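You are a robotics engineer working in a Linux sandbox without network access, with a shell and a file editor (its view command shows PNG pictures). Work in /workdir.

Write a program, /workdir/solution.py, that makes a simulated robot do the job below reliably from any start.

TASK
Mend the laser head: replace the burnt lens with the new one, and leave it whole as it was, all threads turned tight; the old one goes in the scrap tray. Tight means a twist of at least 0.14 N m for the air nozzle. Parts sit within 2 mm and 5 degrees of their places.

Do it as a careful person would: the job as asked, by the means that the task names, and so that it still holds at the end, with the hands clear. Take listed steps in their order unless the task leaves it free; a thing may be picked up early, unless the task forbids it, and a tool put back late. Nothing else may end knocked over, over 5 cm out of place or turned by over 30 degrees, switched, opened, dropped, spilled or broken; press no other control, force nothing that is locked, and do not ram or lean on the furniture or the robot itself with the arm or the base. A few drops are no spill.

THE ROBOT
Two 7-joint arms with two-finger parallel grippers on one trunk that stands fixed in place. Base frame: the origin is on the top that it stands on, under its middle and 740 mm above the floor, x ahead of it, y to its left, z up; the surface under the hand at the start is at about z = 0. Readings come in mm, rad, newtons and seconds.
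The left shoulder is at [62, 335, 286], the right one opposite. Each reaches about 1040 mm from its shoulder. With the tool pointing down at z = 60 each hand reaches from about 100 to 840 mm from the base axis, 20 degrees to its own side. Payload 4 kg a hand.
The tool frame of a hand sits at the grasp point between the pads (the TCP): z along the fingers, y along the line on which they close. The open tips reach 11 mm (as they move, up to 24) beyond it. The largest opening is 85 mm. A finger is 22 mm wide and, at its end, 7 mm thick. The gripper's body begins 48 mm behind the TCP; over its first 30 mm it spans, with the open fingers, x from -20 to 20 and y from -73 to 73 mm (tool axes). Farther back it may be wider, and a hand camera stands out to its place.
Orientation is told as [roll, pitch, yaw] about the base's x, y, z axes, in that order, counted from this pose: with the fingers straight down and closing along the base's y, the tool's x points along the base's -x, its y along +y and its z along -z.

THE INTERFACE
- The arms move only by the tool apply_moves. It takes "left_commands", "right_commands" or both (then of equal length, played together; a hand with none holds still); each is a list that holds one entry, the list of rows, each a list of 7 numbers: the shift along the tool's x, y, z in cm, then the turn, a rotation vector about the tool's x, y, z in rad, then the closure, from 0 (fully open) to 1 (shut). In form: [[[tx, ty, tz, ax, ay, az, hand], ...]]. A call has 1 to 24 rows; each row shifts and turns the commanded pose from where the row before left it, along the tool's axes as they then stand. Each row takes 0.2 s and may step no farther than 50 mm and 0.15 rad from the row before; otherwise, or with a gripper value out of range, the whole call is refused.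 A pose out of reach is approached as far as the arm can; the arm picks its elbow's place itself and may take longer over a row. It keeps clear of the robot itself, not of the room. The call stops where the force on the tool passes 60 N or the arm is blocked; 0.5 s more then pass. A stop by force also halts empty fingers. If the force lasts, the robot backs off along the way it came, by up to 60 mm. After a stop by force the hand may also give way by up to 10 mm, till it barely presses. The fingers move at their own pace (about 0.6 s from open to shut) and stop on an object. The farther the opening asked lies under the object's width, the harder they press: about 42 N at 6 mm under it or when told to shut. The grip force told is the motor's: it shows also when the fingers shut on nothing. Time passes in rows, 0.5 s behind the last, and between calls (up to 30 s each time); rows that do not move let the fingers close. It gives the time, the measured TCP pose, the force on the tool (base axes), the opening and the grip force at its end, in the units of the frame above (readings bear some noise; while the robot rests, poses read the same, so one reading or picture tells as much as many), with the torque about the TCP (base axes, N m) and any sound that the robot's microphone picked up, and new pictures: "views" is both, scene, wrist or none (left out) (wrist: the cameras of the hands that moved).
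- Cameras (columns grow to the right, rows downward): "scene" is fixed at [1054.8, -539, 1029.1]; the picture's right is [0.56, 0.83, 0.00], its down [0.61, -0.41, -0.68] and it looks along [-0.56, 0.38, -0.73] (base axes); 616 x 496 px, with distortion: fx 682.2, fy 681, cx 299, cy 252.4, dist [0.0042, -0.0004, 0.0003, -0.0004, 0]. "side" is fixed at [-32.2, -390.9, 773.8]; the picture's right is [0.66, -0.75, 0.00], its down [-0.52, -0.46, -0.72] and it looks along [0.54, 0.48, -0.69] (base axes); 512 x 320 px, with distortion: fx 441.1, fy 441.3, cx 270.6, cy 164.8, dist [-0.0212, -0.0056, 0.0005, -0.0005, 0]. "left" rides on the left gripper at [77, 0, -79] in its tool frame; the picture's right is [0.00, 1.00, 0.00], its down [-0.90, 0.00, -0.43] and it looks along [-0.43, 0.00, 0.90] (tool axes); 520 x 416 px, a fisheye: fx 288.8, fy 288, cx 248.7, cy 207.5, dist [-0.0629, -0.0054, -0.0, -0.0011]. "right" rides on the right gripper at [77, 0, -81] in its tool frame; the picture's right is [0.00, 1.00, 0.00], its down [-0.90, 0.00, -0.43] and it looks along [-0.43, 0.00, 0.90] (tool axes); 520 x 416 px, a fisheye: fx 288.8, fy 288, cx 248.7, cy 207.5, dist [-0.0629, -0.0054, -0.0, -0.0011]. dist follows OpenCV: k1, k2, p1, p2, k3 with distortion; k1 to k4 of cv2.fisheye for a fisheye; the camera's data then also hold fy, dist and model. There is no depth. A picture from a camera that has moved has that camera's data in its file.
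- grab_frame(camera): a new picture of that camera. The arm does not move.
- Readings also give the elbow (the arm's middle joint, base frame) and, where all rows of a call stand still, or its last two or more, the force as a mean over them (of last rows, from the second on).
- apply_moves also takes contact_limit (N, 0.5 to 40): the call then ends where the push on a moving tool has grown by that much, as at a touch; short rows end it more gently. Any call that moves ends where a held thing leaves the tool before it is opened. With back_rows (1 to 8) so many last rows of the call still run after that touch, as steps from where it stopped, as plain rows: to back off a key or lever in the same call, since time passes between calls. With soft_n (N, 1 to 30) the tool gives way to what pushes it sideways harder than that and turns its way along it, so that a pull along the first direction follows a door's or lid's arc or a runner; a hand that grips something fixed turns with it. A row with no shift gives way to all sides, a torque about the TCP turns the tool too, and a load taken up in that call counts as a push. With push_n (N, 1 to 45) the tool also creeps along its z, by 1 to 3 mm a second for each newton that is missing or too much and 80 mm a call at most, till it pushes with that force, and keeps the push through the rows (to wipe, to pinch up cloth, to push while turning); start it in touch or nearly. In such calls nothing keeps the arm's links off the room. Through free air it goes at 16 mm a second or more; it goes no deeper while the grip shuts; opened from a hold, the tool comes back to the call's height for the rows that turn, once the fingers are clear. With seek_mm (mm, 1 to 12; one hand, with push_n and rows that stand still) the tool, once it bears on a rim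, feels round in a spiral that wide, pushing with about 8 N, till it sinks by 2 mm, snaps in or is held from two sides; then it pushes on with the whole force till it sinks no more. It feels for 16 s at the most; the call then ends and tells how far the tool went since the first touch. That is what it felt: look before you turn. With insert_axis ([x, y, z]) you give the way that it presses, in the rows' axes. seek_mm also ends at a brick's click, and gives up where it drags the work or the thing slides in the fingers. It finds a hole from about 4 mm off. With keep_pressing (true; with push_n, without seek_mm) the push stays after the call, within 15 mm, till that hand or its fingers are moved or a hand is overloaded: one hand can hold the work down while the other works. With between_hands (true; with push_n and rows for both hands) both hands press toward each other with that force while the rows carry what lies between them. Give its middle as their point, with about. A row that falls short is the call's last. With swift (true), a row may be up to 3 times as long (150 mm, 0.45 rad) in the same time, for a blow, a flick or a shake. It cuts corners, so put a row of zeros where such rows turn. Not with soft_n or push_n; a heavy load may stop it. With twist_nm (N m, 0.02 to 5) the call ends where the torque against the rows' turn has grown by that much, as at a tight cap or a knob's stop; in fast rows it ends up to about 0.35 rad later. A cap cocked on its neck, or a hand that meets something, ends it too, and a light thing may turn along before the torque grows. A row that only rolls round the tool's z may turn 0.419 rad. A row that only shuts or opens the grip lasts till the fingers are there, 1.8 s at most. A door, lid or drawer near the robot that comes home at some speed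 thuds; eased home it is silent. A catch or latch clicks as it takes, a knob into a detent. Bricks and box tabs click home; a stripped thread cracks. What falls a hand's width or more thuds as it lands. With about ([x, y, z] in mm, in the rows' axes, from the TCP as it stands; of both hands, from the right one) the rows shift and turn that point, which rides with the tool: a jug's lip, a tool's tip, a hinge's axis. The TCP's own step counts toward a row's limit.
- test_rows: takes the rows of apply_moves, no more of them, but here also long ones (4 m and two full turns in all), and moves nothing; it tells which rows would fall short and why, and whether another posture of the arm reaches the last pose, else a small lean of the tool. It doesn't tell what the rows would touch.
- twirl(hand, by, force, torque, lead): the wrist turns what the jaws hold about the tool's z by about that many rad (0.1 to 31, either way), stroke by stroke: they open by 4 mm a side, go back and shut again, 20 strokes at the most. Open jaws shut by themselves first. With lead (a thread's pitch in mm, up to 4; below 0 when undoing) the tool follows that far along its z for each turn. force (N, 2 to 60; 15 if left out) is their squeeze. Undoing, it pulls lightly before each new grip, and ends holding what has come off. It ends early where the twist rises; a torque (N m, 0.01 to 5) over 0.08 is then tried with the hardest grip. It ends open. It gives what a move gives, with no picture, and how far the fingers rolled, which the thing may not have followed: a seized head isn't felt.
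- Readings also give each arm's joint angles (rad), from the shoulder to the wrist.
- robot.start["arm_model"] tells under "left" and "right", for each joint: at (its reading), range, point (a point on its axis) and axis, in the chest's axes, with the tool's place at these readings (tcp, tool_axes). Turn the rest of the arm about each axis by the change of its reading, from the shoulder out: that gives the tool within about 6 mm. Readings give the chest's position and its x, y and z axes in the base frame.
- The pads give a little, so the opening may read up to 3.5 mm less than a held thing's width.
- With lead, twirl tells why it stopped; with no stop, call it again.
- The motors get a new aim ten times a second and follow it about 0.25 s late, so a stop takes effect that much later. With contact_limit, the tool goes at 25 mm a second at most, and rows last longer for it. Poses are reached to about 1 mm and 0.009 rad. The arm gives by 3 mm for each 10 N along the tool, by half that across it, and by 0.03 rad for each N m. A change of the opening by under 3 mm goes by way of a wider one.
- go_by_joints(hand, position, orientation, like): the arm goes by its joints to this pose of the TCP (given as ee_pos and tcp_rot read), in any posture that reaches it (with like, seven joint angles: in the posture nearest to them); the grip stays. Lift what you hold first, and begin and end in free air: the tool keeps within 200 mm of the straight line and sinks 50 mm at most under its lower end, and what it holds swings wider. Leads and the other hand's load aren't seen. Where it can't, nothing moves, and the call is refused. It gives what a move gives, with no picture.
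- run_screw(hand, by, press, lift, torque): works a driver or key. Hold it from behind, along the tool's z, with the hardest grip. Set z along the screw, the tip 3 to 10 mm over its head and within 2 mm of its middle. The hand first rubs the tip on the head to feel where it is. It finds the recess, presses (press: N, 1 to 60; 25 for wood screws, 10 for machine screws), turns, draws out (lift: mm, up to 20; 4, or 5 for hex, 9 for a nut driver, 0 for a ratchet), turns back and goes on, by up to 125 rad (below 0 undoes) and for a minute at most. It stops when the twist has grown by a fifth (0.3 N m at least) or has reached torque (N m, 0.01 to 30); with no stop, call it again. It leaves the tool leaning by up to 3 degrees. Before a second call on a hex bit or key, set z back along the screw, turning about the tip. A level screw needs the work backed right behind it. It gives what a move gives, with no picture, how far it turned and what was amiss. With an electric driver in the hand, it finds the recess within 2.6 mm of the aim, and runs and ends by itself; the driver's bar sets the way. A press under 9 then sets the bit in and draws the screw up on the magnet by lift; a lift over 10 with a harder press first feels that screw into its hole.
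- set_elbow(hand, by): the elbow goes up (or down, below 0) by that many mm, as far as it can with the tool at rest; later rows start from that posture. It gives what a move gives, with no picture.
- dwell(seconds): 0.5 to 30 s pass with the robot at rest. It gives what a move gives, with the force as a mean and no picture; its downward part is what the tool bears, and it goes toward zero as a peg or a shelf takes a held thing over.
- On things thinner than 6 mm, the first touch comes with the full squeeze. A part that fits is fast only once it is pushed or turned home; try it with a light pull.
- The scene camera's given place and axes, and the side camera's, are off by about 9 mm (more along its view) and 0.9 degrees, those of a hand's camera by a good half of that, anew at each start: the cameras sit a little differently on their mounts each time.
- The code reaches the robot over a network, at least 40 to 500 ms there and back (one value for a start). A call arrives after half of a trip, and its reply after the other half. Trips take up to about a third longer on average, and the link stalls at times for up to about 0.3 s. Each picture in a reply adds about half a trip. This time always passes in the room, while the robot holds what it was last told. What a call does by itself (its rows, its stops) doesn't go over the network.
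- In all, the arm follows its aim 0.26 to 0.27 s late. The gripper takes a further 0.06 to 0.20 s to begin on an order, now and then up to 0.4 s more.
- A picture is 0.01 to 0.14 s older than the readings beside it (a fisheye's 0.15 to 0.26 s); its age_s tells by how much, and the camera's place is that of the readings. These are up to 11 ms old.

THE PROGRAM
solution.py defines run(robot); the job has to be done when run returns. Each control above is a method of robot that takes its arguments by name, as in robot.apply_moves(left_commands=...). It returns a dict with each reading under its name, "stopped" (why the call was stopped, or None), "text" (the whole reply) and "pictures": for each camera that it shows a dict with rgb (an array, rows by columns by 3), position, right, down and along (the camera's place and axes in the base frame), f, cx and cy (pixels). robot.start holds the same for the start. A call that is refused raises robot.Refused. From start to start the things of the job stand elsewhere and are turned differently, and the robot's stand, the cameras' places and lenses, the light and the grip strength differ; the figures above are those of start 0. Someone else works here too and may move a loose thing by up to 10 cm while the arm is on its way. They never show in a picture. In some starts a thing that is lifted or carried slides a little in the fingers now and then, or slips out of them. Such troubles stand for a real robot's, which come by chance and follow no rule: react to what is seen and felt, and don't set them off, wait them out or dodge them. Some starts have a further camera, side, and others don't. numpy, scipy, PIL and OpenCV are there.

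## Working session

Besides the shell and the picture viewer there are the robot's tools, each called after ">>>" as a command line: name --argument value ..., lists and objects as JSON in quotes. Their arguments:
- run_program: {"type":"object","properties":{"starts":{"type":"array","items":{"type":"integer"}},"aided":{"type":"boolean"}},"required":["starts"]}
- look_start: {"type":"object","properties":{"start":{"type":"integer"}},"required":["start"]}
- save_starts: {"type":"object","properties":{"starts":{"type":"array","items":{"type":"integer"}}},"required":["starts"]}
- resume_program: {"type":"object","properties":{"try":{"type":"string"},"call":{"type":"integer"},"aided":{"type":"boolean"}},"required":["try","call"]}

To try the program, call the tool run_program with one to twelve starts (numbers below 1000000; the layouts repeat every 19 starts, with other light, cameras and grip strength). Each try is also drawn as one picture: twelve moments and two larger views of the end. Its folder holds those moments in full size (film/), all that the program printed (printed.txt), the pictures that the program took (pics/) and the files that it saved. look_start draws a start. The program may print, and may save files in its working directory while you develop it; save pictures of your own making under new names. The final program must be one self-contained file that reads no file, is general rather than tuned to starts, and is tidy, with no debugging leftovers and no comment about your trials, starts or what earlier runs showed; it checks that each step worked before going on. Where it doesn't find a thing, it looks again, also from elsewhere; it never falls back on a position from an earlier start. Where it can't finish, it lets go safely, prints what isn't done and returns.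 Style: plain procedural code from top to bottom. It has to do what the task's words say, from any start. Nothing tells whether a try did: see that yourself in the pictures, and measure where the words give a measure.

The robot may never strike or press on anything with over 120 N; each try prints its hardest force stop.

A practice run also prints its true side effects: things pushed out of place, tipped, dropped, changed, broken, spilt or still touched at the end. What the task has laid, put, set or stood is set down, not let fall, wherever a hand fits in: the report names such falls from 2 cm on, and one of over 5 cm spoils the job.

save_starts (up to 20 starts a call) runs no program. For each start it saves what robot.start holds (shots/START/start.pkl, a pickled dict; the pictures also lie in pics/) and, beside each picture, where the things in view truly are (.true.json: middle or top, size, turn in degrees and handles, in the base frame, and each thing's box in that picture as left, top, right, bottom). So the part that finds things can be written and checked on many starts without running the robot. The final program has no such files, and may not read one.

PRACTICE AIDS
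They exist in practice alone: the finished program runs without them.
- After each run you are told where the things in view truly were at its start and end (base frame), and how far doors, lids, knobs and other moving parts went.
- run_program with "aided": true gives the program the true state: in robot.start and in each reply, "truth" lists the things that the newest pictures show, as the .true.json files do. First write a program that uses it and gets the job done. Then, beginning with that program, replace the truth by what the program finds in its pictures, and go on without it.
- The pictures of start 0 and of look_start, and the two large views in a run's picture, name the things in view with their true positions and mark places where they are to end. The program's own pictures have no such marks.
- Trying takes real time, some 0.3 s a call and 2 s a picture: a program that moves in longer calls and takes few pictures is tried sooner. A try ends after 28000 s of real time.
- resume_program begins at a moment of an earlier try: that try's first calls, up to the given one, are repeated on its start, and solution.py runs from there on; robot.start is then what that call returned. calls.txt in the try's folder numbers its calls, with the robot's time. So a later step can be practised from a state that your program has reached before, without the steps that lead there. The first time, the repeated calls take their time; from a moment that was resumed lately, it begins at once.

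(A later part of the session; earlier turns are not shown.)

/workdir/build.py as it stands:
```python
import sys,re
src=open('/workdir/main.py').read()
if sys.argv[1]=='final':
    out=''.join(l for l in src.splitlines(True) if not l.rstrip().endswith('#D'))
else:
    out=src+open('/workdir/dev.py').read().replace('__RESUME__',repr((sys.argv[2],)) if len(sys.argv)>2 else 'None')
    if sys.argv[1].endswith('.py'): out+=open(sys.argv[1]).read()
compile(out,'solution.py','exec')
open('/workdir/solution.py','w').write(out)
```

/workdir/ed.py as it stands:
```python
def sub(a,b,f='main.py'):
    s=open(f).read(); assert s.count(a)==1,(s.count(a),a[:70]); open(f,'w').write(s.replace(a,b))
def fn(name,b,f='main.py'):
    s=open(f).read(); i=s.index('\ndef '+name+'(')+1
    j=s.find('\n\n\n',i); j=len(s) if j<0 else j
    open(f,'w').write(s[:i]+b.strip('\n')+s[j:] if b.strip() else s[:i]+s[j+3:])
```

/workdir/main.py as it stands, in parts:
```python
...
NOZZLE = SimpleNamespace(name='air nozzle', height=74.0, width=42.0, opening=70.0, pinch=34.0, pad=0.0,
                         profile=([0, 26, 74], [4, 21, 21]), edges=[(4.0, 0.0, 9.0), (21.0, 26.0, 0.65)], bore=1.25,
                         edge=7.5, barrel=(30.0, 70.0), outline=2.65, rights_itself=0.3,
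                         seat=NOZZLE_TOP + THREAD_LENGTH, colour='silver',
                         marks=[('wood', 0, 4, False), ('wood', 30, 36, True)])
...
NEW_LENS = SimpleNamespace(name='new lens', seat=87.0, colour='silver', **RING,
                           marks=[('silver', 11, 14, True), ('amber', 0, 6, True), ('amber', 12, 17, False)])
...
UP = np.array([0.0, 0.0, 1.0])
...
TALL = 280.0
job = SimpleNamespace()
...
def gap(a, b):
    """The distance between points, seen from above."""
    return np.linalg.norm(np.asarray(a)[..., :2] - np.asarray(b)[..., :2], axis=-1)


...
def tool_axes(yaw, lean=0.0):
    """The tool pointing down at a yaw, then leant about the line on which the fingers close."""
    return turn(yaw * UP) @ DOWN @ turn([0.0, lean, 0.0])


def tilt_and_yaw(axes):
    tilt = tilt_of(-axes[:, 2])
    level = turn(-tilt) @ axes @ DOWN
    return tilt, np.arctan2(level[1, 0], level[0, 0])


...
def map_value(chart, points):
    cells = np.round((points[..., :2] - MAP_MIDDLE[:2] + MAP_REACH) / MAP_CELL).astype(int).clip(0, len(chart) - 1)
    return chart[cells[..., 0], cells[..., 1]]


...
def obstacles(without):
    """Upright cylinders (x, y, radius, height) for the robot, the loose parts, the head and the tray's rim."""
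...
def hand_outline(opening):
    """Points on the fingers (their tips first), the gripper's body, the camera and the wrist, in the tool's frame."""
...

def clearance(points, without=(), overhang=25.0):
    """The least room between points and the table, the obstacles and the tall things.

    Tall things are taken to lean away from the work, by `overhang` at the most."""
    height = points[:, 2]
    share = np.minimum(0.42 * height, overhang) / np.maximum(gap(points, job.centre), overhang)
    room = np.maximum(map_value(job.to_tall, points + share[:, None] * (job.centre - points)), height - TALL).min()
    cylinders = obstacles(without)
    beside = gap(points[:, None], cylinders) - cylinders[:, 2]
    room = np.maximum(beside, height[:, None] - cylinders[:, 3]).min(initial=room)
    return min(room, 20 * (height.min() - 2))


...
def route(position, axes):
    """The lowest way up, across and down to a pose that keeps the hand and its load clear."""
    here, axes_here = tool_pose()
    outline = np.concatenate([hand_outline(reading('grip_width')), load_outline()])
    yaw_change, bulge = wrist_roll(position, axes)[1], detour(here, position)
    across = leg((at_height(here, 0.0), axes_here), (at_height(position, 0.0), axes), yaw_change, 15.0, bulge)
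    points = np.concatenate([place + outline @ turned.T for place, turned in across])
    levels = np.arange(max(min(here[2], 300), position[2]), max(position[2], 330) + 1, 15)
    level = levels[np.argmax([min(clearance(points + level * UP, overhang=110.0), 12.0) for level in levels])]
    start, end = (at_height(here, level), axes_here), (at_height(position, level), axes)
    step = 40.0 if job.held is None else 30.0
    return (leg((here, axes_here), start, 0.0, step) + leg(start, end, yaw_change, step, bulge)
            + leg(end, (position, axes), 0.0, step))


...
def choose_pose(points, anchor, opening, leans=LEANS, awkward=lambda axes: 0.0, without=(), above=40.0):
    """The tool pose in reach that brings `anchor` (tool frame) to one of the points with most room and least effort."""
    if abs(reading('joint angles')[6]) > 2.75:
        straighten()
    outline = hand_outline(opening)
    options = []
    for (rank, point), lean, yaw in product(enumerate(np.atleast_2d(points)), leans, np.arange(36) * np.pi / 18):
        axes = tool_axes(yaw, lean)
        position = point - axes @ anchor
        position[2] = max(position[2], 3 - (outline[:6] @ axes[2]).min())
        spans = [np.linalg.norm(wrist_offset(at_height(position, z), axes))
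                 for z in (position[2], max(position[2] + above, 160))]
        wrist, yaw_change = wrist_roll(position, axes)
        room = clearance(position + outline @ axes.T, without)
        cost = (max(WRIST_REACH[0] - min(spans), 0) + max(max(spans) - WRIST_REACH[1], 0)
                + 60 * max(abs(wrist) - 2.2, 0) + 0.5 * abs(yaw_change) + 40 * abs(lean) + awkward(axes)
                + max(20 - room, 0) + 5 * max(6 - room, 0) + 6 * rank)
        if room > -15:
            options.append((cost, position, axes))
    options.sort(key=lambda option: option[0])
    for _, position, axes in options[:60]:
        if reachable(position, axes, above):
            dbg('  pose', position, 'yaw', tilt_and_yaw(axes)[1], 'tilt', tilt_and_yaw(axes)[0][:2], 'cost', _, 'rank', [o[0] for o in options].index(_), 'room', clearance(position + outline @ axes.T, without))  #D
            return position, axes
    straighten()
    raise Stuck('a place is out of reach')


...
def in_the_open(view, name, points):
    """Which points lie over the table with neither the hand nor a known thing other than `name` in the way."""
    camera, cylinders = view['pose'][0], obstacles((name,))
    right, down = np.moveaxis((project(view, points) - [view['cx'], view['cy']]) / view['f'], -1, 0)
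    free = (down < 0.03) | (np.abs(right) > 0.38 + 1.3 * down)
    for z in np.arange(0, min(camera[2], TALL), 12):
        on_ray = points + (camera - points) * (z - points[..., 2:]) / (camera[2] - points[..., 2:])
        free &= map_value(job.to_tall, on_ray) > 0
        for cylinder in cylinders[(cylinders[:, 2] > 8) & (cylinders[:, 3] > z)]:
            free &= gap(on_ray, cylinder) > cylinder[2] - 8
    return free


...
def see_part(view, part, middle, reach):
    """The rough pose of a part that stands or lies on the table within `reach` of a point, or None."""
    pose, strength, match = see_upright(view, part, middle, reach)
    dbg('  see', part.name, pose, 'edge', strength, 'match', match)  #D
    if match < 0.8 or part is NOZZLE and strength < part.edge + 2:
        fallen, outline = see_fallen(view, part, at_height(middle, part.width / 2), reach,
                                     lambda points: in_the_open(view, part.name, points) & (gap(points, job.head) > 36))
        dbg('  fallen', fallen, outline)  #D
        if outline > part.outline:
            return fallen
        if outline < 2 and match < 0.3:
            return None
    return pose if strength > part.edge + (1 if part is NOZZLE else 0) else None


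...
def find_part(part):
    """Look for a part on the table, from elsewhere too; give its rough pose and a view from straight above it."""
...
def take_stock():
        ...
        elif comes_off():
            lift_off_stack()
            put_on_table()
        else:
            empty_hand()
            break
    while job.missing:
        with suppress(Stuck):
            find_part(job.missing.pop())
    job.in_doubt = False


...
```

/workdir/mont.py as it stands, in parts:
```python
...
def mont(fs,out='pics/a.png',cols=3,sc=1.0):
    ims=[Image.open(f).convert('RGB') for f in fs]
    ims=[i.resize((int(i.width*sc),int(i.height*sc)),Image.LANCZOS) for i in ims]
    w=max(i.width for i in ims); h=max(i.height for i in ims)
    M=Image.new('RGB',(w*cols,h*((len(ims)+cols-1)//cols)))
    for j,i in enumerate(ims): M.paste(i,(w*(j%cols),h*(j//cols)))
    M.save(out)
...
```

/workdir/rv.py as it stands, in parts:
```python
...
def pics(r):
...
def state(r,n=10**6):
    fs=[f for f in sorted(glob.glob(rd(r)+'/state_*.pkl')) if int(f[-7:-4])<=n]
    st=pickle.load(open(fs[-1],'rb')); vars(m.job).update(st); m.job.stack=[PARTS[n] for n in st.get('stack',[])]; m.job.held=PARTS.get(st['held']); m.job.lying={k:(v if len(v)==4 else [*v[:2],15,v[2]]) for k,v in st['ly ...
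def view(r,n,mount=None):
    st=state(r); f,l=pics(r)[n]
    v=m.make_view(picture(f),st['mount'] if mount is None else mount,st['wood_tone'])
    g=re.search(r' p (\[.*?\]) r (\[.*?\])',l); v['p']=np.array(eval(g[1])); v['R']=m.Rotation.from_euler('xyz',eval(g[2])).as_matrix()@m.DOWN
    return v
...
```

View /workdir/runs/059_start120/film.png

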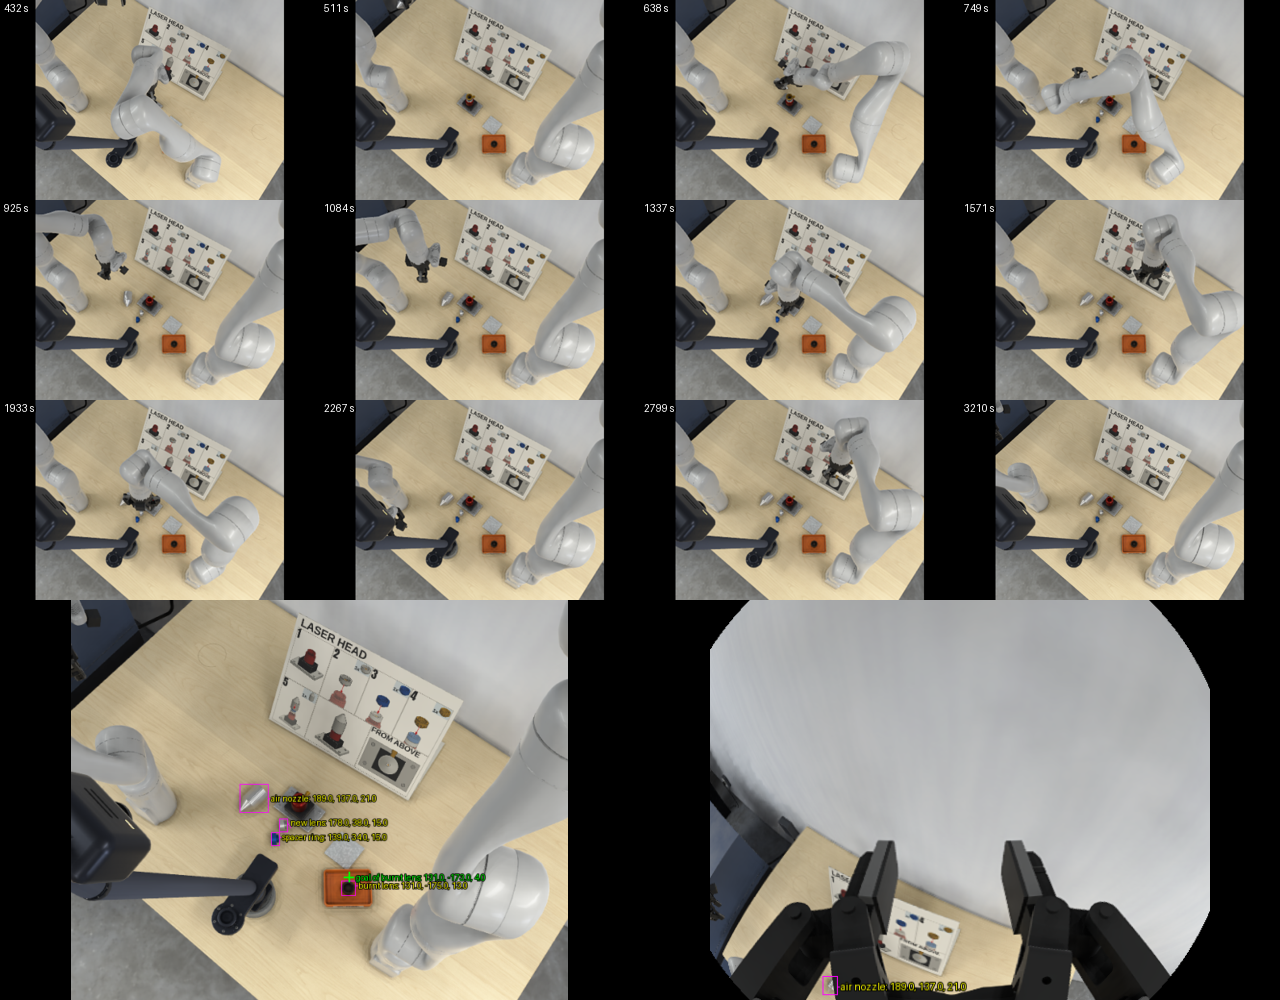

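```bash
cd /workdir && awk '$1>=394 && $1<=420' runs/059_start120/trace.txt | cut -c1-330; ls runs/059_start120/pics | head -30; ls runs/059_start120/film; cat rv.py | head -60; cat mont.py
```

```text
394 pic {}
395 test every row is in reach
396 apply 3  t 629.0 p [310.4, 48.1, 169.0] r [0.0, 0.0, -1.395] F [-0.5, -0.5, -0.8] Tz -0.05 w 47.7 j7 0.175 el 607.8  J [0.4, 0.7, -1.0, 1.7, 0.7, 1.1, 0.2]
397 dwell  {'seconds': 0.5} t 630.2 p [310.3, 47.9, 168.8] r [0.0, 0.0, -1.396] F [0.0, 1.6, -0.8] Tz 0.05 w 47.7 j7 0.175 el 607.8  J [0.4, 0.7, -1.0, 1.7, 0.7, 1.1, 0.2]
398 pic {}
399 test every row is in reach
400 apply 1  t 634.8 p [310.3, 47.9, 168.8] r [0.0, 0.0, -1.396] F [-0.4, -0.1, -0.6] Tz -0.01 w 71.1 j7 0.175 el 607.8  J [0.4, 0.7, -1.0, 1.7, 0.7, 1.1, 0.2]
401 apply 10  t 637.6 p [299.0, 113.1, 121.0] r [-0.004, 0.756, -1.576] F [0.7, -0.6, 0.8] Tz 0.01 w 71.1 j7 0.0 el 621.2  J [0.3, 0.7, -0.6, 2.2, 0.8, -0.3, 0.0]
402 apply 1  t 638.5 p [299.6, 113.8, 120.6] r [0.003, 0.747, -1.57] F [-0.3, 0.1, 0.6] Tz -0.02 w 71.1 j7 0.0 el 624.2  J [0.3, 0.7, -0.6, 2.2, 0.8, -0.2, 0.0]
403 apply 19 {'contact_limit': 6.0} t 642.9 p [300.1, 114.3, 28.0] r [0.003, 0.747, -1.57] F [0.0, 0.2, -0.3] Tz 0.02 w 71.1 j7 0.225 el 556.5  J [0.5, 0.9, -0.3, 2.2, 0.6, -0.5, 0.2]
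404 apply 1  t 643.8 p [299.3, 113.9, 28.0] r [0.003, 0.747, -1.57] F [-0.5, -0.1, 1.3] Tz -0.03 w 71.1 j7 0.229 el 554.9  J [0.5, 0.9, -0.3, 2.2, 0.6, -0.5, 0.2]
405 apply 1  t 645.6 p [298.8, 114.2, 27.8] r [0.004, 0.745, -1.562] F [0.5, 0.4, -0.4] Tz -0.01 w 41.6 j7 0.227 el 557.2  J [0.5, 0.9, -0.3, 2.2, 0.7, -0.5, 0.2]
406 apply 3  t 646.9 p [297.8, 113.7, 53.1] r [0.004, 0.745, -1.562] F [0.1, 0.2, -0.5] Tz 0.01 w 41.6 j7 0.18 el 579.3  J [0.5, 0.8, -0.4, 2.2, 0.7, -0.5, 0.2]
407 test every row is in reach
408 apply 22  t 654.4 p [194.0, 136.2, 68.8] r [-0.005, 0.74, 3.135] F [0.8, 0.4, -0.9] Tz -0.03 w 41.6 j7 0.609 el 565.6  J [1.7, 0.8, -0.1, 1.8, -2.1, -1.0, 0.6]
409 apply 18 {'contact_limit': 4.0} t 658.3 p [193.5, 137.1, 28.0] r [-0.007, 0.742, 3.137] F [-1.0, 0.1, 0.0] Tz 0.01 w 41.6 j7 0.527 el 539.4 stopped in row 16 (right hand): the force on the tool changed by as much as was asked; the commanded pose now lies on the row's line, as far along as the tool got J [1.7, 0.9, -0.1, 1.8,
410 apply 5 {'contact_limit': 4.0} t 659.4 p [193.4, 137.0, 28.0] r [-0.005, 0.742, 3.136] F [-0.4, 0.3, 0.5] Tz 0.0 w 41.6 j7 0.527 el 539.4 stopped in row 2 (right hand): the force on the tool changed by as much as was asked; the commanded pose now lies on the row's line, as far along as the tool got J [1.7, 0.9, -0.1, 1.8, -2
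411 apply 1  t 660.7 p [193.4, 137.0, 28.0] r [-0.005, 0.742, 3.136] F [0.5, 0.0, 0.2] Tz -0.01 w 70.6 j7 0.527 el 539.4  J [1.7, 0.9, -0.1, 1.8, -2.1, -1.0, 0.5]
412 apply 7  t 662.8 p [194.2, 137.3, 97.2] r [-0.005, 0.742, 3.136] F [0.0, -0.4, 0.7] Tz 0.05 w 70.6 j7 0.661 el 585.4  J [1.6, 0.8, -0.2, 1.8, -2.1, -1.1, 0.7]
413 apply 1  t 663.8 p [193.4, 136.5, 97.1] r [-0.005, 0.742, 3.135] F [-1.0, 0.2, -0.7] Tz 0.0 w 48.3 j7 0.658 el 585.4  J [1.6, 0.8, -0.2, 1.8, -2.1, -1.1, 0.7]
414 apply 4  t 665.3 p [194.1, 136.7, 127.4] r [-0.007, 0.74, 3.134] F [0.0, 0.5, -0.3] Tz 0.01 w 48.3 j7 0.721 el 599.2  J [1.6, 0.7, -0.2, 1.7, -2.2, -1.1, 0.7]
415 test every row is in reach
416 apply 10  t 668.4 p [167.8, 28.2, 221.2] r [0.002, 0.0, -3.14] F [0.6, 0.1, 0.1] Tz 0.01 w 48.3 j7 1.716 el 687.9  J [0.9, 0.3, -0.4, 1.8, -3.0, -1.0, 1.7]
417 dwell  {'seconds': 0.5} t 669.6 p [167.8, 28.3, 220.9] r [0.002, -0.002, -3.14] F [0.0, 0.5, -0.7] Tz -0.02 w 48.3 j7 1.716 el 692.6  J [0.9, 0.3, -0.4, 1.8, -3.0, -1.0, 1.7]
418 pic {}
419 test every row is in reach
420 apply 3  t 672.0 p [167.4, 28.3, 208.1] r [0.002, -0.002, -3.14] F [0.2, -0.2, -0.6] Tz -0.02 w 48.3 j7 1.719 el 688.7  J [1.0, 0.3, -0.4, 1.9, -3.0, -1.0, 1.7]
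1001_right.json
1001_right.png
1005_right.json
1005_right.png
1009_right.json
1009_right.png
1013_right.json
1013_right.png
1017_right.json
1017_right.png
1025_left.json
1025_left.png
1029_left.json
1029_left.png
1033_left.json
1033_left.png
1037_left.json
1037_left.png
1041_left.json
1041_left.png
1045_left.json
1045_left.png
1049_left.json
1049_left.png
1053_left.json
1053_left.png
1057_left.json
1057_left.png
1062_left.json
1062_left.png
00_432s.png
01_511s.png
02_638s.png
03_749s.png
04_925s.png
05_1084s.png
06_1337s.png
07_1571s.png
08_1933s.png
09_2267s.png
10_2799s.png
11_3210s.png
import main as m, numpy as np, glob, json, pickle, cv2, re, os
from vis import save
np.set_printoptions(precision=2,suppress=True,linewidth=200)
m.dbg=lambda *a:print('    ',*[round(float(x),3) if isinstance(x,(float,np.floating)) else x for x in a])
m.dbg_map=lambda:None
PARTS={p.name:p for p in m.WORN+m.MENDED}
def rd(r): return r if '/' in str(r) else sorted(glob.glob(f'runs/{r}*'))[0]
def pics(r):
    r=rd(r); L=open(r+'/trace.txt').read().split('\n'); out={}
    fs=[f for f in sorted(glob.glob(r+'/pics/*_right.png'),key=lambda f:int(os.path.basename(f).split('_')[0])) if '/000_' not in f]
    ns=[]; last=None
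    for l in L:
        if ' pic ' in l: ns.append((int(l.split()[0]),last))
        elif ' p [' in l: last=l
    fs=fs[len(fs)-len(ns):] if len(fs)>len(ns) else fs
    return {n:(f,l) for (n,l),f in zip(ns,fs)}
def picture(f):
    j=json.load(open(f[:-4]+'.json')); j=j.get('camera',j) if isinstance(j.get('camera'),dict) else j
    p={k:(np.array(v) if isinstance(v,list) else v) for k,v in j.items()}
    p['rgb']=cv2.imread(f)[...,::-1].copy(); return p
def state(r,n=10**6):
    fs=[f for f in sorted(glob.glob(rd(r)+'/state_*.pkl')) if int(f[-7:-4])<=n]
    st=pickle.load(open(fs[-1],'rb')); vars(m.job).update(st); m.job.stack=[PARTS[n] for n in st.get('stack',[])]; m.job.held=PARTS.get(st['held']); m.job.lying={k:(v if len(v)==4 else [*v[:2],15,v[2]]) for k,v in st['lying'].items()}; return st
def view(r,n,mount=None):
    st=state(r); f,l=pics(r)[n]
    v=m.make_view(picture(f),st['mount'] if mount is None else mount,st['wood_tone'])
    g=re.search(r' p (\[.*?\]) r (\[.*?\])',l); v['p']=np.array(eval(g[1])); v['R']=m.Rotation.from_euler('xyz',eval(g[2])).as_matrix()@m.DOWN
    return v
def overlay(v,part,pose,half=50,sc=4):
    c=m.project(v,pose[:3]-[0,0,5]); x0,y0=int(c[0])-half,int(c[1])-half
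    A=np.array([[sc,0,-sc*x0],[0,sc,-sc*y0]],float); im=cv2.warpAffine(v['rgb'],A,(2*half*sc,2*half*sc),flags=cv2.INTER_CUBIC)
    ax=m.turn([*pose[3:],0])
    for r,d,s in part.edges:
        for q in m.project(v,pose[:3]-d*ax[:,2]+r*m.circle(24)@ax.T): cv2.circle(im,(int(round((q[0]-x0)*sc)),int(round((q[1]-y0)*sc))),1,(255,0,255),-1)
    return im
import sys
from PIL import Image
def mont(fs,out='pics/a.png',cols=3,sc=1.0):
    ims=[Image.open(f).convert('RGB') for f in fs]
    ims=[i.resize((int(i.width*sc),int(i.height*sc)),Image.LANCZOS) for i in ims]
    w=max(i.width for i in ims); h=max(i.height for i in ims)
    M=Image.new('RGB',(w*cols,h*((len(ims)+cols-1)//cols)))
    for j,i in enumerate(ims): M.paste(i,(w*(j%cols),h*(j//cols)))
    M.save(out)
if __name__=='__main__':
    mont(sys.argv[3:],cols=int(sys.argv[1]),sc=float(sys.argv[2]))
```

```bash
cd /workdir && python - <<'EOF'
import rv, mont
P=rv.pics('059')
fs=[P[n][0] for n in (369,398,418,430,454)]+['runs/059_start120/film/02_638s.png']
print(fs)
mont.mont(fs,cols=3,sc=1.0)
EOF
```

```text
['runs/059_start120/pics/417_right.png', 'runs/059_start120/pics/447_right.png', 'runs/059_start120/pics/468_right.png', 'runs/059_start120/pics/481_right.png', 'runs/059_start120/pics/506_right.png', 'runs/059_start120/film/02_638s.png']
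```

View /workdir/pics/a.png

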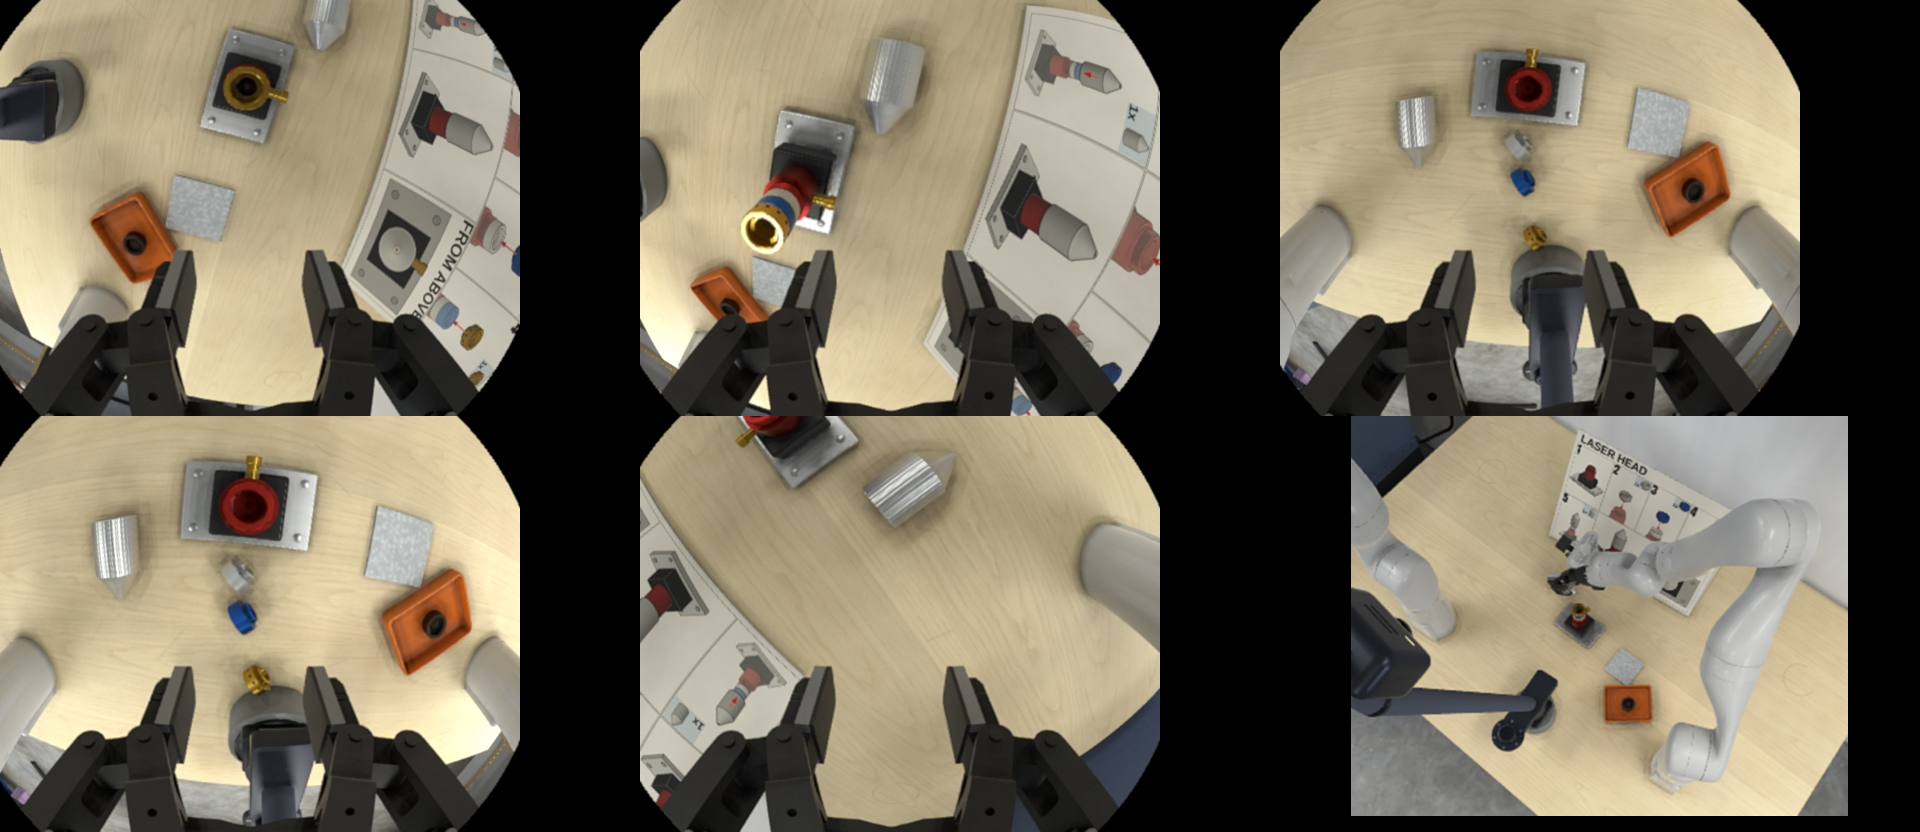

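```bash
cd /workdir && cat > c1.py <<'EOF'
import rv, numpy as np
from rv import m
st=rv.state('059',394); job=m.job; job.centre=job.head
print(job.stack and job.stack[-1].name, job.lying, job.head)
job.now={'right_ee_pos':[297.8,113.7,53.1],'right_tcp_rot':[0.004,0.745,-1.562],'right_grip_width':41.6,'right_joint angles':[0.5,0.8,-0.4,2.2,0.7,-0.5,0.18]}
job.held=m.NOZZLE; job.hold_top=np.array([-29.94,0,-18.37]); l=-0.826; job.hold_axis=np.array([np.sin(l),0,-np.cos(l)])
job.lying.pop('air nozzle',None)
axes=m.tool_axes(np.pi,0.745); pos=np.array([193.46,136,68.8])
way=m.route(pos,axes)
out=m.hand_outline(41.6)
for p,R in way:
    pts=p+out@R.T
    d=np.maximum(m.gap(pts,job.head)-22,pts[:,2]-111); i=d.argmin()
    print(p, m.tilt_and_yaw(R), round(m.clearance(pts,overhang=110.),1), 'stack',round(d[i],1), out[i], pts[i])
print('grasp')
R=m.tool_axes(-1.571,0.75)
out=m.hand_outline(70)
for z in (120,90,60,45,28):
    pts=np.array([299.2,113.7,z])+out@R.T
    d=np.maximum(m.gap(pts,job.head)-22,pts[:,2]-111); i=d.argmin()
    print(z, round(m.clearance(pts),1),'stack',round(d[i],1), out[i], pts[i])
EOF
python c1.py
```

```text
air ring {'burnt lens': [np.float64(130.8374640843508), np.float64(-173.76057013339502), np.float64(15.00000000000004), np.float64(17.0)], 'air nozzle': [np.float64(299.0401462317617), np.float64(117.30964264070636), np.float64(42.54094520020765), np.float64(41.9936185191374)]} [237.36  28.64 139.  ]
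[297.8 113.7  68.8] (array([0.75, 0.  , 0.  ]), np.float64(-1.5635629699808804)) 2.4 stack 2.4 [-20. -73. -72.] [225.07  49.74 107.95]
[292.58 114.81  68.8 ] (array([ 0.71, -0.04,  0.  ]), np.float64(-1.642464454161326)) 3.6 stack 3.6 [-35.36 -35.36 -90.  ] [252.29  31.9  114.63]
[287.37 115.93  68.8 ] (array([ 0.67, -0.07,  0.  ]), np.float64(-1.7213659383417714)) 7.0 stack 7.0 [-35.36 -35.36 -90.  ] [241.86  37.76 117.98]
[282.15 117.05  68.8 ] (array([ 0.63, -0.11,  0.  ]), np.float64(-1.8002674225222173)) 4.1 stack 4.1 [-50.   0. -90.] [263.25  25.02 110.92]
[276.93 118.16  68.8 ] (array([ 0.6 , -0.15,  0.  ]), np.float64(-1.8791689067026627)) 2.6 stack 2.6 [-50.   0. -90.] [251.5   29.03 113.62]
[271.72 119.28  68.8 ] (array([ 0.56, -0.18,  0.  ]), np.float64(-1.9580703908831083)) 5.0 stack 5.0 [-50.   0. -90.] [239.79  33.51 115.97]
[266.5  120.39  68.8 ] (array([ 0.52, -0.22,  0.  ]), np.float64(-2.0369718750635544)) 6.9 stack 6.9 [-50.   0. -90.] [228.15  38.44 117.94]
[261.28 121.5   68.8 ] (array([ 0.48, -0.26,  0.  ]), np.float64(-2.1158733592439996)) 8.5 stack 8.5 [-50.   0. -90.] [216.64  43.8  119.49]
[256.06 122.62  68.8 ] (array([ 0.45, -0.3 ,  0.  ]), np.float64(-2.194774843424445)) 11.5 stack 11.5 [-20.  36. -72.] [254.9   57.19 119.77]
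[250.85 123.73  68.8 ] (array([ 0.41, -0.33,  0.  ]), np.float64(-2.273676327604891)) 9.5 stack 9.5 [-20.  36. -72.] [244.22  59.25 120.54]
[245.63 124.85  68.8 ] (array([ 0.37, -0.37,  0.  ]), np.float64(-2.3525778117853364)) 10.1 stack 10.1 [-20.  73. -72.] [259.71  35.52 121.1 ]
[240.41 125.97  68.8 ] (array([ 0.34, -0.41,  0.  ]), np.float64(-2.431479295965782)) 2.1 stack 2.1 [-20.  73. -48.] [256.05  43.8  101.02]
[235.2  127.08  68.8 ] (array([ 0.3 , -0.45,  0.  ]), np.float64(-2.5103807801462277)) -5.4 stack -5.4 [-20.  73. -48.] [243.7   44.03 101.42]
[229.98 128.19  68.8 ] (array([ 0.26, -0.48,  0.  ]), np.float64(-2.5892822643266733)) -4.8 stack -4.8 [-20.  73. -48.] [231.23  44.76 101.51]
[224.76 129.31  68.8 ] (array([ 0.22, -0.52,  0.  ]), np.float64(-2.6681837485071185)) -3.3 stack 3.5 [-20.  73. -48.] [218.71  45.98 101.25]
[219.55 130.43  68.8 ] (array([ 0.19, -0.56,  0.  ]), np.float64(-2.7470852326875645)) -7.5 stack 11.7 [ 20.  73. -48.] [236.77  60.94 122.73]
[214.33 131.54  68.8 ] (array([ 0.15, -0.6 ,  0.  ]), np.float64(-2.82598671686801)) -5.8 stack 12.3 [ 20.  73. -48.] [224.73  60.53 122.49]
[209.11 132.66  68.8 ] (array([ 0.11, -0.63,  0.  ]), np.float64(-2.904888201048456)) 5.7 stack 18.4 [ 20.  73. -48.] [212.53  60.53 121.9 ]
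[203.89 133.77  68.8 ] (array([ 0.07, -0.67,  0.  ]), np.float64(-2.983789685228901)) 11.9 stack 27.2 [ 20.  73. -48.] [200.23  60.94 120.91]
[198.68 134.88  68.8 ] (array([ 0.04, -0.71,  0.  ]), np.float64(-3.062691169409347)) 24.7 stack 37.5 [ 20.  73. -48.] [187.91  61.77 119.51]
[193.46 136.    68.8 ] (array([-0.  , -0.74,  0.  ]), np.float64(-3.1415926535897922)) 32.7 stack 48.7 [ 20.  73. -48.] [175.62  63.   117.64]
[193.46 136.    68.8 ] (array([-0.  , -0.74,  0.  ]), np.float64(3.141592653589793)) 32.7 stack 48.7 [ 20.  73. -48.] [175.62  63.   117.64]
grasp
120 30.5 stack 30.5 [-20. -73. -48.] [226.19  66.36 141.49]
90 17.3 stack 17.3 [-20. -73. -48.] [226.19  66.36 111.49]
60 2.1 stack 2.1 [-20. -73. -72.] [226.19  50.    99.05]
45 2.1 stack 2.1 [-20. -73. -72.] [226.19  50.    84.05]
28 -2.7 stack 2.1 [-20. -73. -72.] [226.19  50.    67.05]
```

```bash
cd /workdir && cp main.py main_v9b.py && cat > p2.py <<'EOF'
from ed import *
fn('clearance', '''def clearance(points, without=(), overhang=25.0):
    """The room that each point has from the table, the obstacles and the tall things.

    Tall things are taken to lean away from the work, by `overhang` at the most."""
    height = points[:, 2]
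    share = np.minimum(0.42 * height, overhang) / np.maximum(gap(points, job.centre), overhang)
    from_tall = np.maximum(map_value(job.to_tall, points + share[:, None] * (job.centre - points)), height - TALL)
    cylinders = obstacles(without)
    beside = gap(points[:, None], cylinders) - cylinders[:, 2]
    from_things = np.maximum(beside, height[:, None] - cylinders[:, 3]).min(1)
    return np.min([from_tall, from_things, 20 * (height - 2)], 0)
''')
sub('''    level = levels[np.argmax([min(clearance(points + level * UP, overhang=110.0), 12.0) for level in levels])]
''','''    lacks = [np.maximum(12 - clearance(points + level * UP, overhang=110.0), 0).sum() for level in levels]
    level = levels[np.argmin(lacks)]
''')
sub("room = clearance(position + outline @ axes.T, without)\n","room = clearance(position + outline @ axes.T, without).min()\n")
sub("'room', clearance(position + outline @ axes.T, without))  #D","'room', clearance(position + outline @ axes.T, without).min())  #D")
sub('''    for z in np.arange(0, min(camera[2], TALL), 12):
''','''    if name == NEW_LENS.name and NOZZLE.name in job.lying:
        free &= gap(points, job.lying[NOZZLE.name]) > job.lying[NOZZLE.name][2] + 4
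    for z in np.arange(0, min(camera[2], TALL), 12):
''')
sub('''    """Which points lie over the table with neither the hand nor a known thing other than `name` in the way."""
''','''    """Which points lie over the table with neither the hand nor a known thing other than `name` in the way.

    The new lens is not looked for right by the nozzle, which has the same colour."""
''')
sub("find_part(job.missing.pop())","find_part(job.missing.pop(0))")
EOF
python p2.py && sed -i 's/m.clearance(pts,overhang=110.)/m.clearance(pts,overhang=110.).min()/; s/m.clearance(pts),1/m.clearance(pts).min(),1/' c1.py && python c1.py | head -26 | cut -c1-130
cat > c2.py <<'EOF'
import rv, numpy as np
from rv import m
job=m.job
for n in (430,434,438,442,446,450,454):
    v=rv.view('059',n); rv.state('059',412); job.centre=job.head; job.stack=[]
    print(n, v['pose'][0], job.lying.get('air nozzle'))
    print(' ->', m.see_part(v,m.NEW_LENS,v['pose'][0],min(1.2*v['pose'][0][2],360)))
EOF
python c2.py
```

```text
air ring {'burnt lens': [np.float64(130.8374640843508), np.float64(-173.76057013339502), np.float64(15.00000000000004), np.float64
[297.8  113.7   75.95] (array([0.75, 0.  , 0.  ]), np.float64(-1.5635629699808804)) 4.1 stack 4.1 [-20. -73. -72.] [225.07  49.74 
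[297.8 113.7  98.8] (array([0.75, 0.  , 0.  ]), np.float64(-1.5635629699808804)) 17.4 stack 17.4 [-20. -73. -48.] [225.03  66.01 1
[292.58 114.81  98.8 ] (array([ 0.71, -0.04,  0.  ]), np.float64(-1.642464454161326)) 23.4 stack 23.4 [-20. -36. -48.] [253.92  70
[287.37 115.93  98.8 ] (array([ 0.67, -0.07,  0.  ]), np.float64(-1.7213659383417714)) 25.9 stack 25.9 [-20. -36. -48.] [245.98  7
[282.15 117.05  98.8 ] (array([ 0.63, -0.11,  0.  ]), np.float64(-1.8002674225222173)) 29.9 stack 29.9 [-50.   0. -90.] [263.25  2
[276.93 118.16  98.8 ] (array([ 0.6 , -0.15,  0.  ]), np.float64(-1.8791689067026627)) 32.6 stack 32.6 [-50.   0. -90.] [251.5   2
[271.72 119.28  98.8 ] (array([ 0.56, -0.18,  0.  ]), np.float64(-1.9580703908831083)) 31.7 stack 31.7 [-20.   0. -48.] [256.86  7
[266.5  120.39  98.8 ] (array([ 0.52, -0.22,  0.  ]), np.float64(-2.0369718750635544)) 32.2 stack 32.2 [-20.   0. -48.] [248.64  8
[261.28 121.5   98.8 ] (array([ 0.48, -0.26,  0.  ]), np.float64(-2.1158733592439996)) 28.9 stack 28.9 [-20.  36. -48.] [271.38  6
[256.06 122.62  98.8 ] (array([ 0.45, -0.3 ,  0.  ]), np.float64(-2.194774843424445)) 23.8 stack 23.8 [-20.  36. -48.] [261.69  67
[250.85 123.73  98.8 ] (array([ 0.41, -0.33,  0.  ]), np.float64(-2.273676327604891)) 20.5 stack 20.5 [-20.  36. -48.] [251.87  68
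[245.63 124.85  98.8 ] (array([ 0.37, -0.37,  0.  ]), np.float64(-2.3525778117853364)) 19.3 stack 19.3 [-20.  73. -48.] [268.22  4
[240.41 125.97  98.8 ] (array([ 0.34, -0.41,  0.  ]), np.float64(-2.431479295965782)) 20.0 stack 20.0 [-20.  73. -48.] [256.05  43
[235.2  127.08  98.8 ] (array([ 0.3 , -0.45,  0.  ]), np.float64(-2.5103807801462277)) 10.9 stack 20.4 [-20.  73. -48.] [243.7   4
[229.98 128.19  98.8 ] (array([ 0.26, -0.48,  0.  ]), np.float64(-2.5892822643266733)) -1.6 stack 20.5 [-20.  73. -48.] [231.23  4
[224.76 129.31  98.8 ] (array([ 0.22, -0.52,  0.  ]), np.float64(-2.6681837485071185)) -3.3 stack 20.2 [-20.  73. -48.] [218.71  4
[219.55 130.43  98.8 ] (array([ 0.19, -0.56,  0.  ]), np.float64(-2.7470852326875645)) -7.5 stack 19.6 [-20.  73. -48.] [206.2   4
[214.33 131.54  98.8 ] (array([ 0.15, -0.6 ,  0.  ]), np.float64(-2.82598671686801)) -5.8 stack 26.5 [-20.  73. -48.] [193.77  49.
[209.11 132.66  98.8 ] (array([ 0.11, -0.63,  0.  ]), np.float64(-2.904888201048456)) 5.7 stack 38.8 [-20.  73. -48.] [181.49  52.
[203.89 133.77  98.8 ] (array([ 0.07, -0.67,  0.  ]), np.float64(-2.983789685228901)) 11.9 stack 39.9 [ 20.  73. -48.] [200.23  60
[198.68 134.88  98.8 ] (array([ 0.04, -0.71,  0.  ]), np.float64(-3.062691169409347)) 24.7 stack 38.5 [ 20.  73. -48.] [187.91  61
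[193.46 136.    98.8 ] (array([-0.  , -0.74,  0.  ]), np.float64(-3.1415926535897922)) 36.1 stack 48.7 [ 20.  73. -48.] [175.62  6
[193.46 136.    83.8 ] (array([-0.  , -0.74,  0.  ]), np.float64(3.141592653589793)) 36.1 stack 48.7 [ 20.  73. -48.] [175.62  63.
[193.46 136.    68.8 ] (array([-0.  , -0.74,  0.  ]), np.float64(3.141592653589793)) 32.7 stack 48.7 [ 20.  73. -48.] [175.62  63.
grasp
430 [244.23  29.69 247.34] [np.float64(195.918658509018), np.float64(137.10101147804195), np.float64(42.54409477236537), np.float64(42.30481678911979)]
       see new lens None edge 0.0 match 0.0
       fallen [179.12  33.    15.     1.13   1.1 ] 2.767
 -> None
434 [233.54 151.79 246.74] [np.float64(195.918658509018), np.float64(137.10101147804195), np.float64(42.54409477236537), np.float64(42.30481678911979)]
       see new lens None edge 0.0 match 0.0
       fallen [172.73  42.85  15.    -1.16  -1.06] 2.787
 -> None
438 [244.05  30.42 247.05] [np.float64(195.918658509018), np.float64(137.10101147804195), np.float64(42.54409477236537), np.float64(42.30481678911979)]
       see new lens None edge 0.0 match 0.0
       fallen [178.66  33.57  15.     1.17   1.05] 2.717
 -> None
442 [141.83  25.4  247.85] [np.float64(195.918658509018), np.float64(137.10101147804195), np.float64(42.54409477236537), np.float64(42.30481678911979)]
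       see new lens None edge 0.0 match 0.0
       fallen [180.48  34.3   15.     1.17   1.05] 2.768
 -> None
446 [241.49  23.3  246.54] [np.float64(195.918658509018), np.float64(137.10101147804195), np.float64(42.54409477236537), np.float64(42.30481678911979)]
       see new lens None edge 0.0 match 0.0
       fallen [17.71 36.99 15.    0.29  1.54] 2.776
 -> None
450 [ 96.24  50.6  243.43] [np.float64(195.918658509018), np.float64(137.10101147804195), np.float64(42.54409477236537), np.float64(42.30481678911979)]
       see new lens None edge 0.0 match 0.0
       fallen [178.32  34.08  15.     1.19   1.03] 3.152
 -> [178.32  34.08  15.     1.19   1.03]
454 [223.2  139.61 245.34] [np.float64(195.918658509018), np.float64(137.10101147804195), np.float64(42.54409477236537), np.float64(42.30481678911979)]
       see new lens None edge 0.0 match 0.0
       fallen [219.28  77.59  15.    -0.14  -1.56] 2.273
 -> None
```

```bash
cd /workdir && cat > p3.py <<'EOF'
from ed import *
sub('''    """The rough pose of a part that stands or lies on the table within `reach` of a point, or None."""
''','''    """The rough pose of a part that stands or lies on the table within `reach` of a point, or None.

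    Each failed step makes it content with a weaker outline."""
''')
sub("if outline > part.outline:","if outline > part.outline * (1 - 0.08 * job.failures):")
EOF
python p3.py; awk 'length>120 && !/#D$/' main.py; grep -n -E "^ *(41[0-4]|29[5-8])\b" runs/059_start120/calls.txt | cut -c1-160; ls runs/059_start120/*.pkl; python build.py dev /workdir/runs/059_start120/state_412.pkl
```

```text
295:295 432.3 s dwell
296:296 432.4 s grab_frame
297:297 440.4 s go_by_joints
298:298 440.9 s test_rows
410:410 659.4 s apply_moves
411:411 660.7 s apply_moves
412:412 662.8 s apply_moves
413:413 663.8 s apply_moves
414:414 665.3 s apply_moves
runs/059_start120/state_1120.pkl
runs/059_start120/state_1125.pkl
runs/059_start120/state_1598.pkl
runs/059_start120/state_1603.pkl
runs/059_start120/state_297.pkl
runs/059_start120/state_359.pkl
runs/059_start120/state_394.pkl
runs/059_start120/state_412.pkl
runs/059_start120/state_450.pkl
runs/059_start120/state_796.pkl
runs/059_start120/state_802.pkl
```

>>> resume_program --try "059_start120" --call 412

```text
start 120: the program ran to its end; ended at 908 s after 155 calls; force stops 0; side effects: none; picture: runs/060_start120/film.png
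truly, at the start (base frame, mm): new lens middle [217.0, 138.0, 9.0], turned 120.0 degrees; air nozzle middle [237.0, 28.0, 102.0], turned -96.0 degrees; head scrap top [131.0, -173.0, 4.0], turned -57.0 degrees; leaflet middle [498.0, 23.0, 133.0], turned -90.0 degrees
truly, at the end (base frame, mm): new lens middle [237.0, 29.0, 79.0], turned 120.0 degrees; spacer ring middle [237.0, 29.0, 91.0], turned -96.0 degrees; air ring middle [237.0, 30.0, 103.0], turned -97.0 degrees; air nozzle middle [237.0, 28.0, 102.0], turned 31.0 degrees; burnt lens middle [131.0, -175.0, 13.0], turned -176.0 degrees; head scrap top [131.0, -173.0, 4.0], turned -57.0 degrees; leaflet middle [499.0, 23.0, 133.0], turned -91.0 degrees; scrap tray middle [131.0, -173.0, 11.0], turned -57.0 degrees
 418 ON HEAD air ring [236.82  27.53 115.     0.     0.  ] 5.523 0.950
 445 STOP stopped in row 7 (right hand): the held thing left the tool; the commanded pose is now the measured one
 445 SLIPPED air nozzle [ 289.8 -129.6  186.1] 33.100
 445 MISHAP fit the air nozzle
 451 ON HEAD air nozzle [249.48  28.5  160.     0.     0.  ] 7.585 0.666
 455 ON HEAD air ring [237.16  27.   115.     0.     0.  ] 5.605 0.949
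 495 ON HEAD air ring [237.02  27.69 115.     0.     0.  ] 5.420 0.911
The laser head is mended.
 567 end t 908.400 real 186
```

```bash
cd /workdir && cp main.py main_v9.py && ls runs/054_start113/*.pkl && tail -25 runs/054_start113/log.txt | cut -c1-170; python build.py dev /workdir/runs/054_start113/state_293.pkl
```

```text
runs/054_start113/state_000.pkl
runs/054_start113/state_042.pkl
runs/054_start113/state_089.pkl
runs/054_start113/state_106.pkl
runs/054_start113/state_129.pkl
runs/054_start113/state_150.pkl
runs/054_start113/state_164.pkl
runs/054_start113/state_179.pkl
runs/054_start113/state_214.pkl
runs/054_start113/state_243.pkl
runs/054_start113/state_267.pkl
runs/054_start113/state_278.pkl
runs/054_start113/state_293.pkl
runs/054_start113/state_359.pkl
runs/054_start113/state_425.pkl
runs/054_start113/state_491.pkl
 259   grip air ring 29.600 21.800 hold [ 5.62  0.   29.59] 2.646 [0.3, 0.5, -0.2]
 261   pose [356.   180.54  25.63] yaw -1.571 tilt [ 1. -0.] cost 129.849 rank 0 room 32.000
 265   set down -0.366 2.100
 267 == see where the parts are t 366.000 real 437
 270   pose [224.7 -40.3 209. ] yaw -1.745 tilt [ 0. -0.] cost 0.086 rank 0 room 87.000
 273 ON HEAD spacer [237.28  27.69 103.     0.     0.  ] 5.758 0.972
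 274   pose [237.28  27.69 117.5 ] yaw -1.745 tilt [ 0. -0.] cost 0.001 rank 0 room 70.837
 278   two views [237.39  27.56  98.52   0.     0.  ] 7.564 match 0.998 rim 0.491
 278 == fit the air ring t 377.900 real 448
 279   pose [344.13 131.45 170.  ] yaw -1.745 tilt [ 0. -0.] cost 0.001 rank 0 room 48.000
 282   see air ring [353.95 204.26  17.     0.     0.  ] edge 4.989 match 0.539
 282   fallen [351.35 210.47  15.    -1.57   0.01] 3.791
 286   pose [351.32 205.97  34.  ] yaw -1.571 tilt [ 0. -0.] cost 144.877 rank 3 room 57.689
 292   grip air ring 29.900 22.000 hold [ 4.07  0.   18.8 ] 1.571 [-0.5, 0.4, -0.2]
 293 SLIPPED air ring [351.5 206.1  59.2] 18.900
 293 MISHAP fit the air ring
 293 == see where the parts are t 396.200 real 464
 355 STRAIGHTEN [1.511, 1.098, 1.066, 1.171, -0.927, 1.351, 1.031]
 359 == see where the parts are t 412.900 real 509
 421 STRAIGHTEN [1.426, 0.939, 0.855, 1.075, -0.668, 1.388, 0.885]
 425 == see where the parts are t 427.000 real 541
 487 STRAIGHTEN [1.426, 0.939, 0.855, 1.075, -0.668, 1.388, 0.885]
 491 == see where the parts are t 441.300 real 571
 553 STRAIGHTEN [1.426, 0.939, 0.855, 1.075, -0.668, 1.388, 0.885]
 558 end t 456.200 real 602
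```

>>> resume_program --try "054_start113" --call 293

```text
start 113: the program ran to its end; ended at 458 s after 266 calls; force stops 0; side effects: none; picture: runs/061_start113/film.png
truly, at the start (base frame, mm): new lens middle [37.0, -113.0, 9.0], turned 157.0 degrees; air nozzle middle [237.0, 28.0, 102.0], turned -96.0 degrees; head scrap top [127.0, -168.0, 4.0], turned -77.0 degrees; leaflet middle [517.0, -71.0, 133.0], turned -98.0 degrees; scrap tray middle [127.0, -168.0, 11.0], turned -77.0 degrees
truly, at the end (base frame, mm): new lens middle [237.0, 28.0, 79.0], turned 156.0 degrees; spacer ring middle [237.0, 28.0, 91.0], turned -86.0 degrees; air ring middle [352.0, 202.0, 15.0], turned 180.0 degrees; air nozzle middle [208.0, 141.0, 37.0], turned -78.0 degrees; burnt lens middle [123.0, -168.0, 13.0], turned 123.0 degrees; head scrap top [127.0, -168.0, 4.0], turned -77.0 degrees; leaflet middle [517.0, -71.0, 133.0], turned -98.0 degrees
 356 STRAIGHTEN [1.504, 1.089, 1.045, 1.169, -0.908, 1.342, 1.023]
A try to see where the parts are failed: a place is out of reach.
 422 STRAIGHTEN [1.484, 0.997, 1.056, 1.073, -0.826, 1.47, 0.962]
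A try to see where the parts are failed: a place is out of reach.
 488 STRAIGHTEN [1.485, 0.997, 1.056, 1.073, -0.826, 1.47, 0.962]
A try to see where the parts are failed: a place is out of reach.
 554 STRAIGHTEN [1.485, 0.997, 1.056, 1.073, -0.826, 1.47, 0.962]
A try to see where the parts are failed: a place is out of reach.
Not done: see where the parts are; fit the air nozzle; turn the air nozzle tight.
 559 end t 457.900 real 142
```

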